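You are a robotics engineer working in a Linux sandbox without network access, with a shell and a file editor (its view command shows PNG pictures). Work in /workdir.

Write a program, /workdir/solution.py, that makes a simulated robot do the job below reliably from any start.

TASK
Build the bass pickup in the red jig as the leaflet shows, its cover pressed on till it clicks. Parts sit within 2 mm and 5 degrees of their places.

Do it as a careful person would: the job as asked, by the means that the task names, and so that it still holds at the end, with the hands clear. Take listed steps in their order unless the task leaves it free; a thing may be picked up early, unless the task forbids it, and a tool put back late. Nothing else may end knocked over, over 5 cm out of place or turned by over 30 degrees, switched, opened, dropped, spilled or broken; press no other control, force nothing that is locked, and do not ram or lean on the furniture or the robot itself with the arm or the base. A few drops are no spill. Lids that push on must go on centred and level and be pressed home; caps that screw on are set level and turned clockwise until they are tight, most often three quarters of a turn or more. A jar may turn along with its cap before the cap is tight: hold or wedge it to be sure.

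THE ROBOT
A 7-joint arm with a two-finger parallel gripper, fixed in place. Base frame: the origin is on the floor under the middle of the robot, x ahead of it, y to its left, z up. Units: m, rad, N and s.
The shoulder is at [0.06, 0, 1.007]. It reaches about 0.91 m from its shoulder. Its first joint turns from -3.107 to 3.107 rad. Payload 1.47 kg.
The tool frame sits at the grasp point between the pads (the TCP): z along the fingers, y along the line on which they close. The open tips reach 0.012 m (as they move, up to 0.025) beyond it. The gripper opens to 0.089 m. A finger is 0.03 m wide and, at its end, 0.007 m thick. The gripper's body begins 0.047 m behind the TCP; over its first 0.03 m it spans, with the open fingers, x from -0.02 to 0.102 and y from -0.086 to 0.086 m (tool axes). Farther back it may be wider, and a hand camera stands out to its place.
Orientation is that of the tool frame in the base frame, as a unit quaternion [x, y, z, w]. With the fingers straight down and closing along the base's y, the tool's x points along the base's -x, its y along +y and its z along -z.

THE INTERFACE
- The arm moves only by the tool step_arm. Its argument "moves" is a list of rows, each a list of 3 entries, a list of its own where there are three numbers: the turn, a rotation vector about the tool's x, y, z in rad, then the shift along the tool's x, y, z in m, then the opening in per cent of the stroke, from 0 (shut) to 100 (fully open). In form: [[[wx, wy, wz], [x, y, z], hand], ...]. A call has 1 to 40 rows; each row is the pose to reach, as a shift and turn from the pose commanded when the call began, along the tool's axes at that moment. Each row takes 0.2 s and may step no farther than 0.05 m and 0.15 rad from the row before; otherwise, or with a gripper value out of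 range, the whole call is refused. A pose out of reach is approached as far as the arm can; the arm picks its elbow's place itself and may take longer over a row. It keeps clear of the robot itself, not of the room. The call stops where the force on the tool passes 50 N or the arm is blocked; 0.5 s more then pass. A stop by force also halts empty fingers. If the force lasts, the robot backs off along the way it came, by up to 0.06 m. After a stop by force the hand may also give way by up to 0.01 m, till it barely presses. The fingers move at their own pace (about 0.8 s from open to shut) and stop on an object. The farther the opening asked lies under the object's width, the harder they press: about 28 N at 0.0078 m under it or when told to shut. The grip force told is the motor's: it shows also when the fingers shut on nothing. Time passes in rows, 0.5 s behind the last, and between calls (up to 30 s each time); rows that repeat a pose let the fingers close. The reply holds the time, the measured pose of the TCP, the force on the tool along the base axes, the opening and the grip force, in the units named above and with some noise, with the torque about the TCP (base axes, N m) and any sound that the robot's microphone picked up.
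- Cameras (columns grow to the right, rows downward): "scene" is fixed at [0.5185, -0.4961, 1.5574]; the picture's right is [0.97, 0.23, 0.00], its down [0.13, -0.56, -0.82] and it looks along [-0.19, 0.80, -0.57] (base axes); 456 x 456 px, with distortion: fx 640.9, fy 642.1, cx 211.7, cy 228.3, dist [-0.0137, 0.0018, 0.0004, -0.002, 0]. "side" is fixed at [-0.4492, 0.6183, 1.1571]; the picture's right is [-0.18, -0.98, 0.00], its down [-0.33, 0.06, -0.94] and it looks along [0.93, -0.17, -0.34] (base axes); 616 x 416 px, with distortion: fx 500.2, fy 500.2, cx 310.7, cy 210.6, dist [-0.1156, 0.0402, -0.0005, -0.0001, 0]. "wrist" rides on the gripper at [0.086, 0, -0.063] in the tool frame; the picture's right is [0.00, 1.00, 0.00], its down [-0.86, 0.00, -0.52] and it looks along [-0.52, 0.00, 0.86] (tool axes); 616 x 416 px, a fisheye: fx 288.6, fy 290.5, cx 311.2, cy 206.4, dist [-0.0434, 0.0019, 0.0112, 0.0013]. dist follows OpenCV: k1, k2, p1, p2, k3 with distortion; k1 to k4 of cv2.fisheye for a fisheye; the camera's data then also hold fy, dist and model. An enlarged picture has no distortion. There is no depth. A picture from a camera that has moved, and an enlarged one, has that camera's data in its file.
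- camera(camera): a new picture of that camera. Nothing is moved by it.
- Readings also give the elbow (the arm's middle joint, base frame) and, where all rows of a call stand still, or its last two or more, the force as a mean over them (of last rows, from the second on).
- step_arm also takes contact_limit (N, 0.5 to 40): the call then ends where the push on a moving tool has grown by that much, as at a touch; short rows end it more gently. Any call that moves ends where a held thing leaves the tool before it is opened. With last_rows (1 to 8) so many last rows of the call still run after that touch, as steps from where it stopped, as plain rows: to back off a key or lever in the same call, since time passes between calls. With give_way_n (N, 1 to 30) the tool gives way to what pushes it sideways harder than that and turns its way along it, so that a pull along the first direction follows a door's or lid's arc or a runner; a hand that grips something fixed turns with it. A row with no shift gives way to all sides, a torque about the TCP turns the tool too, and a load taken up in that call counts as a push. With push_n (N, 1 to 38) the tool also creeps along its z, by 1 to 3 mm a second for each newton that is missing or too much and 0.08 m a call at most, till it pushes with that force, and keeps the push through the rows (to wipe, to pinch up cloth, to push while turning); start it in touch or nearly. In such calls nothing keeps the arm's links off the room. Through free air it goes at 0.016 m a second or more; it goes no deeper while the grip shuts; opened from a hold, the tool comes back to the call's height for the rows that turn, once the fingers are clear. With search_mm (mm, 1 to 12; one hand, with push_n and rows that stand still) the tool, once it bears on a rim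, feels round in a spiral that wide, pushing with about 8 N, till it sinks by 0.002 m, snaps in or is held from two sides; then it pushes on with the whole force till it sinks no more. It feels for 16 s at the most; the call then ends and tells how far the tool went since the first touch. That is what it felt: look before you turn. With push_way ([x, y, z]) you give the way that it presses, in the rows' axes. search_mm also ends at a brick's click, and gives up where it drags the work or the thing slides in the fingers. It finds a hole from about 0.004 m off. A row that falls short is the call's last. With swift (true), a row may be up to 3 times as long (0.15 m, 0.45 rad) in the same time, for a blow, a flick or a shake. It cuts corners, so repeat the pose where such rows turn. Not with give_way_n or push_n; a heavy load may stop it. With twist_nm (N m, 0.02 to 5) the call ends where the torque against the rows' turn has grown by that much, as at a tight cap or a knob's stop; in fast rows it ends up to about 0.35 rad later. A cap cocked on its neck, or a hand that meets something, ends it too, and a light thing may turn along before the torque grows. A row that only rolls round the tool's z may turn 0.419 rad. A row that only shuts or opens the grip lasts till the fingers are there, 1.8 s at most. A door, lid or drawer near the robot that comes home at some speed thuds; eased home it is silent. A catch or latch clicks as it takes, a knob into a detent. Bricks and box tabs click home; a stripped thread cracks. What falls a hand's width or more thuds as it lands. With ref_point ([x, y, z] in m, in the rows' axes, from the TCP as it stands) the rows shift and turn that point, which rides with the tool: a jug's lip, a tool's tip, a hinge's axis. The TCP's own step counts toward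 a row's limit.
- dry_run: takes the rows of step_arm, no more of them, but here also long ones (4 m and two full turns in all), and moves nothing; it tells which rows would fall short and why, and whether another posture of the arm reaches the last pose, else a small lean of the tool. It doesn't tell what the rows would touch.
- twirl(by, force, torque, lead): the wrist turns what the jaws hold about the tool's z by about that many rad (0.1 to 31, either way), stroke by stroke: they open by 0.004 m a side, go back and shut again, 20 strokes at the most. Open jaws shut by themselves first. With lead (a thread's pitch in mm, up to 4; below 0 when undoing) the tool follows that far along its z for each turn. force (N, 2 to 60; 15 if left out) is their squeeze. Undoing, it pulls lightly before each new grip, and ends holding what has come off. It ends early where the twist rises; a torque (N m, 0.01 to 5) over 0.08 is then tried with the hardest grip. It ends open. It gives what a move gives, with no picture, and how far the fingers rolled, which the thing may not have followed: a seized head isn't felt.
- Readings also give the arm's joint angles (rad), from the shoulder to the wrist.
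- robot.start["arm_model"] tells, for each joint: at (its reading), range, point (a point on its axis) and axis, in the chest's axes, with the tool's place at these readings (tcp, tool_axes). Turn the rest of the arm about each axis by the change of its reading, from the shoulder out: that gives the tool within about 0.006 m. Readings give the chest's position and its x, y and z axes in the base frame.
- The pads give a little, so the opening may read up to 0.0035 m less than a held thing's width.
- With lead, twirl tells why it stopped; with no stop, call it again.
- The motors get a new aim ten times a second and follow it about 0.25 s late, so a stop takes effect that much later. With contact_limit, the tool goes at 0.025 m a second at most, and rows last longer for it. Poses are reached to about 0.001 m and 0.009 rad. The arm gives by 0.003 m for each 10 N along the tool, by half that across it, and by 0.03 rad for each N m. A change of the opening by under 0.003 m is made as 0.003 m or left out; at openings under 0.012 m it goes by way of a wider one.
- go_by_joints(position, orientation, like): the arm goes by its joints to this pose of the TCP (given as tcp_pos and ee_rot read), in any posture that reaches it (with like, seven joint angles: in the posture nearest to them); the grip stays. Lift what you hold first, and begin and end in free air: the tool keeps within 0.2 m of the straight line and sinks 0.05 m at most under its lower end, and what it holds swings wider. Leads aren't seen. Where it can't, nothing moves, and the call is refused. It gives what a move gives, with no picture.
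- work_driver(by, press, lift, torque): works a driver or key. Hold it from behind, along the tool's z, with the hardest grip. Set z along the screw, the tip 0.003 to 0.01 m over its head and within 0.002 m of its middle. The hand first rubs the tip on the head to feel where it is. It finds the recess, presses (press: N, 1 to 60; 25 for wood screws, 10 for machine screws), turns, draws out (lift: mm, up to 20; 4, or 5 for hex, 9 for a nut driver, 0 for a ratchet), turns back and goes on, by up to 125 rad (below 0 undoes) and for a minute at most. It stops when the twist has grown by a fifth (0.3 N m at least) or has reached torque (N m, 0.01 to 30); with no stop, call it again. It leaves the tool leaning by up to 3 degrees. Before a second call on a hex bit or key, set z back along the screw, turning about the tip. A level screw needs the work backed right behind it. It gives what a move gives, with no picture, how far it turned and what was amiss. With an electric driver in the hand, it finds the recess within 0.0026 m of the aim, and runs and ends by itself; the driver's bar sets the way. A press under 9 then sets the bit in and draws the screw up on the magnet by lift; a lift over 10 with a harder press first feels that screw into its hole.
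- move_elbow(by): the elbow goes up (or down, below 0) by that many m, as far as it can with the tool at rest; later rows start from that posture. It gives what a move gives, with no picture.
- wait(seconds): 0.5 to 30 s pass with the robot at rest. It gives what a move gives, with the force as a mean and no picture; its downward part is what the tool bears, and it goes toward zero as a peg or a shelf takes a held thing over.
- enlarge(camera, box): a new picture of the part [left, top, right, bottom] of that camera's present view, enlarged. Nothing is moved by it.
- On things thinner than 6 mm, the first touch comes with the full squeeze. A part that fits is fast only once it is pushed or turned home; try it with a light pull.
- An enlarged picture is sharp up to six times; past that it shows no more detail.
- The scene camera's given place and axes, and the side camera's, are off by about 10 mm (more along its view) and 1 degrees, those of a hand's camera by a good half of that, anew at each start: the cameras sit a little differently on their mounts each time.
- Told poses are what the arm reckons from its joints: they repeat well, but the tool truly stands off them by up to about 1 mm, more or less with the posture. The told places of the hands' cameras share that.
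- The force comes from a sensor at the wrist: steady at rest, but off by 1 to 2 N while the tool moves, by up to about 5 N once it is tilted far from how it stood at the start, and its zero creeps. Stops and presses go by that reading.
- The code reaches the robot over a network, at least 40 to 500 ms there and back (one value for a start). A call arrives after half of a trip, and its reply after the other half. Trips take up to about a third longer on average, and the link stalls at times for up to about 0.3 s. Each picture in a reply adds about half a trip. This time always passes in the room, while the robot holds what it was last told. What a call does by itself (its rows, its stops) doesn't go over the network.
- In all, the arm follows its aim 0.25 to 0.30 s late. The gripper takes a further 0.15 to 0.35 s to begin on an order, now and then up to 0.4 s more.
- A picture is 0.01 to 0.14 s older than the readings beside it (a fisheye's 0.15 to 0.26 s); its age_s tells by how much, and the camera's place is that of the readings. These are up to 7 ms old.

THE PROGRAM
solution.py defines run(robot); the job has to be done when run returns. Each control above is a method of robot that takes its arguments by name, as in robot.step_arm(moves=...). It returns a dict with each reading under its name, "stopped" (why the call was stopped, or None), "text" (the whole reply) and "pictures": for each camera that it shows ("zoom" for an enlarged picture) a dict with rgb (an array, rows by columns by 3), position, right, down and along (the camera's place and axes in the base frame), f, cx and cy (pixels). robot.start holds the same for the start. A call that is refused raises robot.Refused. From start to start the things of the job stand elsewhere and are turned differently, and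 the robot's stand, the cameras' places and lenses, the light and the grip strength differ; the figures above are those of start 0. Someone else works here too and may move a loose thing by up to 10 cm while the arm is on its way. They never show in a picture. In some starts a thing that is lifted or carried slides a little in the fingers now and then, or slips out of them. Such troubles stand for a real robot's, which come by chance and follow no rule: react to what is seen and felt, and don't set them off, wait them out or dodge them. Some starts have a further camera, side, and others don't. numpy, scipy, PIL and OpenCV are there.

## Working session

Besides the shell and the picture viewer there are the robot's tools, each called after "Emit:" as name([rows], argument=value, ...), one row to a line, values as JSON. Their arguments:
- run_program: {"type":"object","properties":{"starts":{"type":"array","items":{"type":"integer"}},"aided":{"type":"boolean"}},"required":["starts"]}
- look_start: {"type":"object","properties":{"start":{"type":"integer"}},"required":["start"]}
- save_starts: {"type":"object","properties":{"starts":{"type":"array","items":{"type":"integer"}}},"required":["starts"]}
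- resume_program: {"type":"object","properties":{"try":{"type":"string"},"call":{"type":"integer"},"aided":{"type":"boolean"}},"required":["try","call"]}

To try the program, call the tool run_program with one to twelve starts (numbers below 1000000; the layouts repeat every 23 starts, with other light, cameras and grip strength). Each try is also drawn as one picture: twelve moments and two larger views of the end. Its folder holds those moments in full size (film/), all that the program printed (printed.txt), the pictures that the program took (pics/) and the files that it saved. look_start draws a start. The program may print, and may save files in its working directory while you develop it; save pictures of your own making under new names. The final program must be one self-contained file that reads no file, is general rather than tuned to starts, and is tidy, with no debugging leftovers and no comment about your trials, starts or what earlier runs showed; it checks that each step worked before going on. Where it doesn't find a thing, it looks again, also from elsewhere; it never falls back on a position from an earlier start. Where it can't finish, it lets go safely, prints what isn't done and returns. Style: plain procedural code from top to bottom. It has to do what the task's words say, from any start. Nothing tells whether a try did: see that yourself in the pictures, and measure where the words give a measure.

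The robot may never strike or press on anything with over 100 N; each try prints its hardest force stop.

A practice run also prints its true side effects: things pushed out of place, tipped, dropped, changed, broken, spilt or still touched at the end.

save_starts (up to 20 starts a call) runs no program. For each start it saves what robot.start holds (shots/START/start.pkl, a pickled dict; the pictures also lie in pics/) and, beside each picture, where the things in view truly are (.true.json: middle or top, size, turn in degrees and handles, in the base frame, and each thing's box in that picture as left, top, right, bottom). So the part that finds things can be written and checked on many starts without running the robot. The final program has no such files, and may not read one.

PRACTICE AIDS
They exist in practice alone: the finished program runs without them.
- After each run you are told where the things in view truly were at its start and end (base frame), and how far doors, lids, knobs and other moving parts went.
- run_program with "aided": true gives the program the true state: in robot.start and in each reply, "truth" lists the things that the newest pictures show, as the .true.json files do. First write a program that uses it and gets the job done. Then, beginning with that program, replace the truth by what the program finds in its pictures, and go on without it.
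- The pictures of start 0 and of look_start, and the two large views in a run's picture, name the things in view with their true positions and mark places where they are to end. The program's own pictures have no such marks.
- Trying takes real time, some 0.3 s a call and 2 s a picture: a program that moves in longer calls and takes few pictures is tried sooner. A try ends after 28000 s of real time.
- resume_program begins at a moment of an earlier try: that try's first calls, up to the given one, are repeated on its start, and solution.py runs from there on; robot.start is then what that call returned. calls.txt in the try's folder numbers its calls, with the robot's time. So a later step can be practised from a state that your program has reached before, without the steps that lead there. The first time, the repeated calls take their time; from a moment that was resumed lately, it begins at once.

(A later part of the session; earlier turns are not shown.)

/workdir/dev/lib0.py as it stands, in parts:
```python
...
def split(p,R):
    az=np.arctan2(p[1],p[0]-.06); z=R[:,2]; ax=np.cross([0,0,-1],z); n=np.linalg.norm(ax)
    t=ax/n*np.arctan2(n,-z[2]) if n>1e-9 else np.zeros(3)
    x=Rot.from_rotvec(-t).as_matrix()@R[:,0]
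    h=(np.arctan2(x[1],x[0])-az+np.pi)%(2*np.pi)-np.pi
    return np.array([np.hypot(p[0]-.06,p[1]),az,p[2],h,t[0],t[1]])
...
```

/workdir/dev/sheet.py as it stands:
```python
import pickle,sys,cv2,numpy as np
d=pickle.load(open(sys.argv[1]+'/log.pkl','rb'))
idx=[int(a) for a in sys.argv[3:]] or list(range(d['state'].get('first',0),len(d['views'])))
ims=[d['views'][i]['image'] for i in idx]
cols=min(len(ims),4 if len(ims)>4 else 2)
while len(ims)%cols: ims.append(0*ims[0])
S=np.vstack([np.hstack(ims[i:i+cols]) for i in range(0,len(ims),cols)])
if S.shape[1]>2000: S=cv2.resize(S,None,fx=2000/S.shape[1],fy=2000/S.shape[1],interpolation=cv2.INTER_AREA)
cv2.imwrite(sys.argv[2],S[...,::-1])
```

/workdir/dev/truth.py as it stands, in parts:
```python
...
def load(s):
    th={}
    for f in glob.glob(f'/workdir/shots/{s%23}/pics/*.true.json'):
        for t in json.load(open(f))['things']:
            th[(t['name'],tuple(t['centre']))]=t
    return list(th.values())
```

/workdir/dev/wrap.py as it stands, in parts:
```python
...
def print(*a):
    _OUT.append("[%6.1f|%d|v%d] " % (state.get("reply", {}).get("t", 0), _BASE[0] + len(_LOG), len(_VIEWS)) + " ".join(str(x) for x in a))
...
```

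```bash
cd /workdir; grep -v "up .* merit" runs/013_start5/dev.txt | cut -c1-230 | head -150
```

```text
[  68.1|41|v15] === snapshot call 41 built 0
[  91.8|43|v16] pick baseplate [0.  0.  0.  3.  5.5] cost 0.0 floor 2.7 support 0.82 match 0.99 moved [ 0.6 -0.3 -0.2] [-0.2 -0.  -0. ]
[ 104.8|50|v16]   closed: short 0.7 gap 54.0 of 53.6 force [-0.5, -0.3, 0.3] 28.0
[ 109.3|53|v17]   hold support 0.75 shift [ 0.6  0.1 -0.8] [ 0.2  0.2 -0.1]
[ 109.3|53|v17]   base jig support 0.93 [-0.2  0.1  0.4] [-0.2 -0.1 -0.1]
[ 115.5|57|v17]   over [-0.1  0.5  5.2] lift 1.0
[ 117.6|58|v17]   down [ 0.2 -0.   1.2] [0.2, 0.5, -1.2] None
[ 119.2|59|v17]   released gap 57.6 [0.0, 0.1, 0.1]
[ 122.7|62|v18]   seated support 0.75 [ 0.1 -0.   0.1] [0.  0.1 0. ]
[ 122.7|62|v18] === snapshot call 62 built 1
[ 129.4|66|v19] pick magnet [0.  0.  0.  4.8 5.5] cost 0.2 floor 5.8 support 0.92 match 0.98 moved [ 0.7  0.1 -0. ] [ 0.   0.1 -0. ]
[ 140.8|72|v19]   closed: short 0.2 gap 12.4 of 12.3 force [0.0, 0.0, 0.2] 27.6
[ 145.1|75|v20]   hold support 0.96 shift [-0.2 -0.   0.3] [-0.  -0.2 -0.1]
[ 145.1|75|v20]   base baseplate support 0.77 [ 0.3 -0.3  0.1] [-0.1 -0.1  0.1]
[ 151.1|79|v20]   over [-0.2  0.5  5.1] lift 0.0
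[ 153.1|80|v20]   down [-0.4  0.4  2.4] [0.0, 0.1, 0.2] stopped in row 5: the force on the tool changed by as much as was asked; the commanded pose now lies on the row's line, as far along as the tool got
[ 165.3|81|v20]   search [ 0.2  1.1 -0.4] t: 165.3
tcp_pos: [0.2727, 0.5276, 0.7884]
ee_rot: [0.382, 0.924, -0.004, 0.002]
force: [-0.4, 0.1, 1.0]
mean force: [-1.42, -0.39, 7.67]
moment: [0.03, 0.03, 0.01]
finger_gap: 0.0128
finger_force: 27.6
joint angles: [1.166, 0.56, 0.026, 1.81, -0.028, 0.778, -1.15]
elbow: [0.1381, 0.1851, 1.2269]
jo
[ 167.2|82|v20]   released gap 16.8 [-0.1, 0.1, 0.2]
[ 170.7|85|v21]   seated support 0.84 [ 0.2 -1.   0.1] [0.2 0.2 0.3]
[ 170.7|85|v21] === snapshot call 85 built 2
[ 173.7|87|v22] pick spacer [0.  0.  0.  4.3 5.5] cost 0.2 floor 5.9 support 0.99 match 0.88 moved [0.8 0.1 0.1] [-0.1 -0.1 -0. ]
[ 182.4|91|v22]   closed: short 0.1 gap 5.6 of 5.6 force [-0.1, 0.1, 0.3] 27.0
[ 186.3|94|v23]   hold support 0.94 shift [-0.3  0.   0.1] [ 0.  -0.7  0.3]
[ 186.3|94|v23]   base baseplate support 0.80 [ 0.8  0.6 -0.3] [-0.1 -0.1  0.1]
[ 192.4|98|v23]   over [-0.2 -0.3  4.5] lift 0.0
[ 194.5|99|v23]   down [-0.2 -0.1  1. ] [0.0, 0.2, 0.5] stopped in row 6: the force on the tool changed by as much as was asked; the commanded pose now lies on the row's line, as far along as the tool got
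[ 196.2|100|v23]   released gap 10.0 [0.1, 0.1, 0.2]
[ 199.7|103|v24]   seated support 0.88 [ 0.2 -0.7 -0.2] [-0.2 -0.2 -0.2]
[ 199.7|103|v24] === snapshot call 103 built 3
[ 205.7|105|v25] pick spacer [0.  0.  0.  4.3 5.5] cost 0.3 floor 1.5 support 0.97 match 0.55 moved [ 0.6 -0.2  0.1] [ 0.   0.1 -0.3]
[ 214.2|109|v25]   closed: short -0.5 gap 5.6 of 5.6 force [0.1, 0.2, 0.1] 27.1
[ 219.0|112|v26]   hold support 0.95 shift [-0.1  0.2  0.1] [-0.  -0.5 -0.2]
[ 219.0|112|v26]   base baseplate support 0.84 [0.2 1.2 0.1] [-0.   0.1  0.1]
[ 222.4|114|v26]   over [-0.1  0.2  5.4] lift 0.0
[ 224.2|115|v26]   down [-0.2  0.3  3.1] [0.0, 0.2, 0.6] stopped in row 5: the force on the tool changed by as much as was asked; the commanded pose now lies on the row's line, as far along as the tool got
[ 241.8|116|v26]   search [ 1.8 -1.6 -0.4] t: 241.8
tcp_pos: [0.2879, 0.5406, 0.7877]
ee_rot: [0.925, -0.38, -0.003, 0.006]
force: [-6.6, 7.8, 5.6]
mean force: [-1.76, 0.89, 7.69]
moment: [0.03, 0.06, 0.02]
finger_gap: 0.0056
finger_force: 26.5
joint angles: [1.581, 0.682, -0.49, 1.7, 0.405, 0.873, 1.696]
elbow: [0.082, 0.2209, 1.205]
joints
[ 243.9|117|v26]   released gap 10.0 [0.3, 0.2, 0.0]
[ 248.1|120|v27]   seated support 0.97 [-1.   0.   0.1] [-0. -0.  0.]
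[ 248.1|120|v27] === snapshot call 120 built 4
[ 254.5|124|v28] pick coil [0.  0.  0.  7.  5.5] cost 0.3 floor 5.2 support 0.93 match 0.85 moved [ 0.3 -0.1  0.4] [-0.1 -0.1 -0. ]
[ 262.9|128|v28]   closed: short 0.8 gap 22.0 of 22.0 force [0.2, 0.2, 0.5] 27.7
[ 267.7|131|v29]   hold support 0.92 shift [ 0.1  0.2 -1.3] [-0.2 -0.1 -0.1]
[ 267.7|131|v29]   base baseplate support 0.83 [ 0.2 -0.5 -0.2] [ 0.1  0.  -0.1]
[ 273.7|135|v29]   over [-0.5 -0.1 11.6] lift 0.0
[ 277.4|136|v29]   down [ 0.  -0.1  1. ] [0.1, 0.2, 0.6] stopped in row 14: the force on the tool changed by as much as was asked; the commanded pose now lies on the row's line, as far along as the tool got
[ 279.0|137|v29]   released gap 25.6 [0.1, 0.3, 0.1]
[ 283.3|140|v30]   seated support 0.92 [-0.   0.1  0.3] [0.1 0.1 0. ]
[ 283.3|140|v30] === snapshot call 140 built 5
[ 291.6|143|v31] pick coil [0.  0.  0.  5.4 5.5] cost 1.3 floor 6.8 support 0.92 match 0.93 moved [ 1.  -0.1  0.5] [-0.3 -0.2 -0.1]
[ 304.1|150|v31]   closed: short -0.1 gap 22.0 of 22.0 force [0.5, 0.4, 0.4] 28.4
[ 308.3|153|v32]   hold support 0.92 shift [ 0.4  0.1 -0.2] [ 0.1  0.4 -0.2]
[ 308.3|153|v32]   base baseplate support 0.83 [ 0.5 -0.5  0.1] [ 0.  -0.   0.2]
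[ 315.7|155|v32]   over [ 0.1 -0.1  9.3] lift 6.0
[ 317.8|156|v32]   down [0.  0.3 6.2] [0.1, -0.1, 1.9] None
[ 319.4|157|v32]   released gap 25.6 [1.3, 0.9, 2.3]
[ 322.9|160|v33]   seated support 0.85 [1.1 0.3 0.7] [ 0.7  0.2 -0.1]
[ 322.9|160|v33] === snapshot call 160 built 6
[ 326.1|162|v34] pick pole [0.  0.  0.  8.  5.5] cost 0.1 floor 4.6 support 0.93 match 0.99 moved [ 0.4 -0.5  0.2] [-0.3 -0.3  0. ]
[ 338.9|169|v34]   closed: short -0.8 gap 9.2 of 9.4 force [0.4, 0.2, 0.2] 27.7
[ 343.0|172|v35]   hold support 0.90 shift [ 0.2  0.2 -0.2] [0.6 0.3 0. ]
[ 343.0|172|v35]   base coil support 0.92 [0.  0.1 0.6] [0.  0.1 0.1]
[ 345.0|173|v35]   over [ 0.2  0.1 20. ] lift 7.0
[ 346.9|174|v35]   down [ 0.   0.1 18.4] [0.4, 0.1, 0.0] stopped in row 5: the force on the tool changed by as much as was asked; the commanded pose now lies on the row's line, as far along as the tool got
[ 350.1|175|v35]   search [0.  0.5 6.5] t: 350.1
tcp_pos: [0.2847, 0.4995, 0.8059]
ee_rot: [0.925, -0.381, -0.004, 0.002]
force: [0.2, 0.1, 0.8]
mean force: [0.08, -1.41, 4.29]
moment: [-0.07, 0.02, 0.01]
finger_gap: 0.0092
finger_force: 27.8
joint angles: [1.121, 0.468, 0.028, 1.904, -0.009, 0.777, 1.932]
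elbow: [0.1368, 0.162, 1.245]
jo
[ 351.9|176|v35]   released gap 13.2 [-0.3, 0.0, 0.9]
[ 355.4|179|v36]   seated support 0.93 [ 0.5 -0.8  0.6] [-0.1 -0.   0. ]
[ 355.4|179|v36] === snapshot call 179 built 7
[ 358.5|181|v37] pick pole [0.  0.  0.  8.  5.5] cost 0.1 floor 4.5 support 0.92 match 0.98 moved [ 0.3 -0.4  0.2] [-0.3 -0.3  0. ]
[ 371.1|188|v37]   closed: short -0.3 gap 9.2 of 9.4 force [0.6, 0.7, 0.5] 27.6
[ 375.5|191|v38]   hold support 0.90 shift [ 0.4  0.2 -0.3] [ 0.7 -0.   0. ]
[ 375.5|191|v38]   base coil support 0.87 [0.1 0.4 0.6] [0.1 0.1 0.1]
[ 381.5|195|v38]   over [ 0.8 -0.3 21. ] lift 8.5
[ 385.3|196|v38]   down [ 0.5 -0.3  8.8] [0.3, 0.4, -0.1] None
[ 386.6|197|v38]   released gap 13.2 [0.4, 0.3, -0.1]
[ 390.1|200|v39]   seated support 0.92 [ 0.6 -0.6  0.6] [-0. -0. -0.]
[ 390.1|200|v39] === snapshot call 200 built 8
[ 393.1|202|v40] pick pole [0.  0.  0.  8.  5.5] cost 0.0 floor 9.4 support 0.85 match 0.98 moved [-0.5 -0.4  0.2] [-0.2 -0.3  0. ]
[ 401.8|206|v40]   closed: short 0.4 gap 9.2 of 9.4 force [0.4, 0.3, 0.1] 27.9
[ 406.2|209|v41]   hold support 0.91 shift [ 0.5  0.2 -0.5] [0.6 0.7 0. ]
[ 406.2|209|v41]   base coil support 0.86 [0.2 0.7 0.3] [ 0.1  0.1 -0. ]
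[ 412.2|213|v41]   over [-0.3 -0.3 20.5] lift 8.5
[ 416.0|214|v41]   down [-0.1 -0.3  8.3] [0.5, 0.2, -0.1] None
[ 417.5|215|v41]   released gap 13.2 [0.6, 0.3, 0.1]
[ 421.0|218|v42]   seated support 0.92 [ 0.3 -0.1  0.4] [-0. -0.  0.]
[ 421.0|218|v42] === snapshot call 218 built 9
[ 424.2|220|v43] pick pole [0.  0.  0.  8.  5.5] cost 0.0 floor 2.7 support 0.88 match 0.99 moved [ 0.3 -0.2  0.2] [-0.1 -0.4  0. ]
[ 436.7|227|v43]   closed: short -0.9 gap 9.6 of 9.4 force [0.4, 0.4, 0.1] 27.8
[ 441.1|230|v44]   hold support 0.86 shift [ 0.1  0.3 -0.1] [0.2 0.3 0. ]
[ 441.1|230|v44]   base coil support 0.86 [-0.2  0.9  0.1] [ 0.  0. -0.]
[ 443.1|231|v44]   over [ 0.1  0.  21.4] lift 9.5
[ 445.2|232|v44]   down [ 0.2  0.2 18.8] [0.3, 0.2, 0.4] stopped in row 6: the force on the tool changed by as much as was asked; the commanded pose now lies on the row's line, as far along as the tool got
[ 448.9|233|v44]   search [ 0.1 -0.5  7.2] t: 448.9
tcp_pos: [0.244, 0.5396, 0.8061]
ee_rot: [0.923, -0.386, 0.001, 0.001]
force: [0.5, -0.3, 0.8]
mean force: [-0.23, -1.84, 4.96]
moment: [-0.04, 0.05, 0.0]
finger_gap: 0.0096
finger_force: 27.9
joint angles: [1.194, 0.531, 0.056, 1.801, -0.042, 0.813, 2.061]
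elbow: [0.1291, 0.1809, 1.233]
jo
[ 450.4|234|v44]   released gap 13.2 [-0.1, 0.3, 0.9]
[ 453.9|237|v45]   seated support 0.91 [ 0.8 -0.3  0.1] [-0. -0. -0.]
[ 453.9|237|v45] === snapshot call 237 built 10
[ 457.4|239|v46] pick pole [0.  0.  0.  8.  5.5] cost 0.0 floor 8.1 support 0.83 match 1.00 moved [-0.1 -0.3  0.2] [-0.3 -0.3  0. ]
[ 470.0|246|v46]   closed: short 0.1 gap 9.6 of 9.4 force [0.3, 0.4, -0.1] 28.2
[ 474.3|249|v47]   hold support 0.86 shift [-0.1  0.2 -0.2] [0.4 0.8 0. ]
[ 474.3|249|v47]   base coil support 0.86 [-0.4  0.8  0. ] [-0. -0.  0.]
[ 480.4|253|v47]   over [ 0.3 -0.2 21.4] lift 6.0
[ 482.0|254|v47]   down [ 0.5  0.1 21. ] [0.3, 0.5, 0.7] stopped in row 3: the force on the tool changed by as much as was asked; the commanded pose now lies on the row's line, as far along as the tool got
[ 487.6|255|v47]   search [-1.2 -0.5  6.3] t: 487.6
tcp_pos: [0.2993, 0.515, 0.8061]
ee_rot: [0.925, -0.381, 0.001, -0.003]
force: [0.9, -0.1, 1.1]
mean force: [0.61, -0.41, 5.61]
moment: [-0.05, 0.05, 0.02]
finger_gap: 0.0092
finger_force: 27.1
joint angles: [1.105, 0.518, 0.035, 1.826, -0.028, 0.792, 1.937]
```

```bash
cd /workdir; grep -v "up .* merit" runs/013_start5/dev.txt | grep '^\[' | cut -c1-200 | tail -22; python3 - <<'E'
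import pickle
d=pickle.load(open('runs/013_start5/log.pkl','rb'))
for i in (80,115,174,254): print(d['log'][i][2]['text'].split('\n')[-3:])
print(d['log'][-1][2]['text'])
print([ (i,l[2].get('sound')) for i,l in enumerate(d['log']) if l[2].get('sound')], d['log'][-1][2].keys())
E
python3 dev/sheet.py runs/013_start5 /tmp/s.png 16 17 20 26 27 32 35 47
```

```text
[ 504.2|265|v49]   closed: short -0.7 gap 9.2 of 9.4 force [0.4, 0.7, 0.2] 28.1
[ 508.3|268|v50]   hold support 0.88 shift [ 0.7  0.2 -0.3] [-0.9 -0.2 -0. ]
[ 508.3|268|v50]   base coil support 0.89 [-1.   0.6 -0.1] [ 0.1 -0.  -0.2]
[ 514.4|272|v50]   over [ 0.7  0.2 20.4] lift 7.5
[ 516.2|273|v50]   down [ 1.1  0.4 19. ] [0.5, 0.1, 0.3] stopped in row 5: the force on the tool changed by as much as was asked; the commanded pose now lies on the row's line, as far along as the too
[ 524.6|274|v50]   search [ 1.2 -2.8  7.7] t: 524.6
[ 526.2|275|v50]   released gap 13.2 [0.6, 0.2, 0.6]
[ 529.6|278|v51]   seated support 0.93 [-0.3  0.1 -0.1] [-0. -0.  0.]
[ 529.6|278|v51] === snapshot call 278 built 12
[ 533.0|280|v52] pick pole [0.  0.  0.  8.  5.5] cost 0.0 floor 5.8 support 0.82 match 0.99 moved [ 0.1 -0.1  0.2] [-0.1 -0.4  0. ]
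[ 545.5|287|v52]   closed: short 0.3 gap 9.6 of 9.4 force [0.4, 0.5, -0.1] 27.3
[ 549.9|290|v53]   hold support 0.88 shift [ 0.3  0.2 -0.2] [-0.9  0.7 -0. ]
[ 549.9|290|v53]   base coil support 0.91 [-0.2 -0.2  0.2] [ 0.1  0.  -0.2]
[ 552.0|291|v53]   over [-0.3 -0.  19.9] lift 8.5
[ 555.5|292|v53]   down [0.1 0.2 8.7] [0.4, 0.6, -0.3] None
[ 557.4|293|v53]   released gap 13.2 [0.3, 0.6, -0.1]
[ 560.9|296|v54]   seated support 0.92 [0.2 0.5 0.2] [-0. -0.  0.]
[ 560.9|296|v54] === snapshot call 296 built 13
[ 564.6|298|v55] pick pole [0.  0.  0.  8.  5.5] cost 0.0 floor 12.5 support 0.88 match 1.00 moved [ 0.2 -0.5  0.2] [-0.3 -0.4  0. ]
[ 577.2|305|v55]   closed: short -0.0 gap 9.6 of 9.4 force [0.5, 0.6, -0.1] 28.3
[ 580.6|307|v55] CRASH Traceback (most recent call last):
[ 580.6|307|v55] real 1192 cpu 28 views 55
['chest position: [-0.0, -0.0001, 1.0069]', 'chest axes: [[1.0, 0.0, 0.0], [0.0, 1.0, 0.0], [0.0, 0.0, 1.0]]', 'stopped in row 3: it sank and bears again, or is held from two sides; the commanded pose is now the measured one']
['the tool went since the first touch: [0.0018, -0.0021, -0.0032]', 'chest position: [-0.0002, 0.0, 1.0069]', 'chest axes: [[1.0, 0.0, 0.0002], [0.0, 1.0, -0.0001], [-0.0002, 0.0001, 1.0]]']
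['chest position: [-0.0, -0.0001, 1.0069]', 'chest axes: [[1.0, 0.0, 0.0], [0.0, 1.0, 0.0], [0.0, 0.0, 1.0]]', 'stopped in row 3: it sank and bears again, or is held from two sides; the commanded pose is now the measured one']
['chest position: [-0.0, -0.0001, 1.0069]', 'chest axes: [[1.0, 0.0, 0.0], [0.0, 1.0, 0.0], [0.0, 0.0, 1.0]]', 'stopped in row 3: it sank and bears again, or is held from two sides; the commanded pose is now the measured one']
t: 580.6
tcp_pos: [0.3518, 0.4157, 0.836]
ee_rot: [0.952, -0.305, 0.004, 0.001]
force: [0.8, 0.5, -0.3]
moment: [-0.07, 0.11, 0.02]
finger_gap: 0.0
finger_force: 22.8
joint angles: [0.878, 0.298, 0.089, 2.065, -0.049, 0.782, 1.618]
elbow: [0.1429, 0.108, 1.272]
joints allow a turn about the tool's z of: [1.571, -5.236]
chest position: [-0.0, -0.0001, 1.0069]
chest axes: [[1.0, 0.0, -0.0001], [0.0, 1.0, 0.0], [0.0001, 0.0, 1.0]]
stopped in row 6: the held thing left the tool; the commanded pose is now the measured one
[] dict_keys(['stopped', 'text', 't', 'tcp_pos', 'ee_rot', 'force', 'moment', 'finger_gap', 'finger_force', 'joint angles', 'elbow', "joints allow a turn about the tool's z of", 'chest position', 'chest axes', 'stopped in row 6'])
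```

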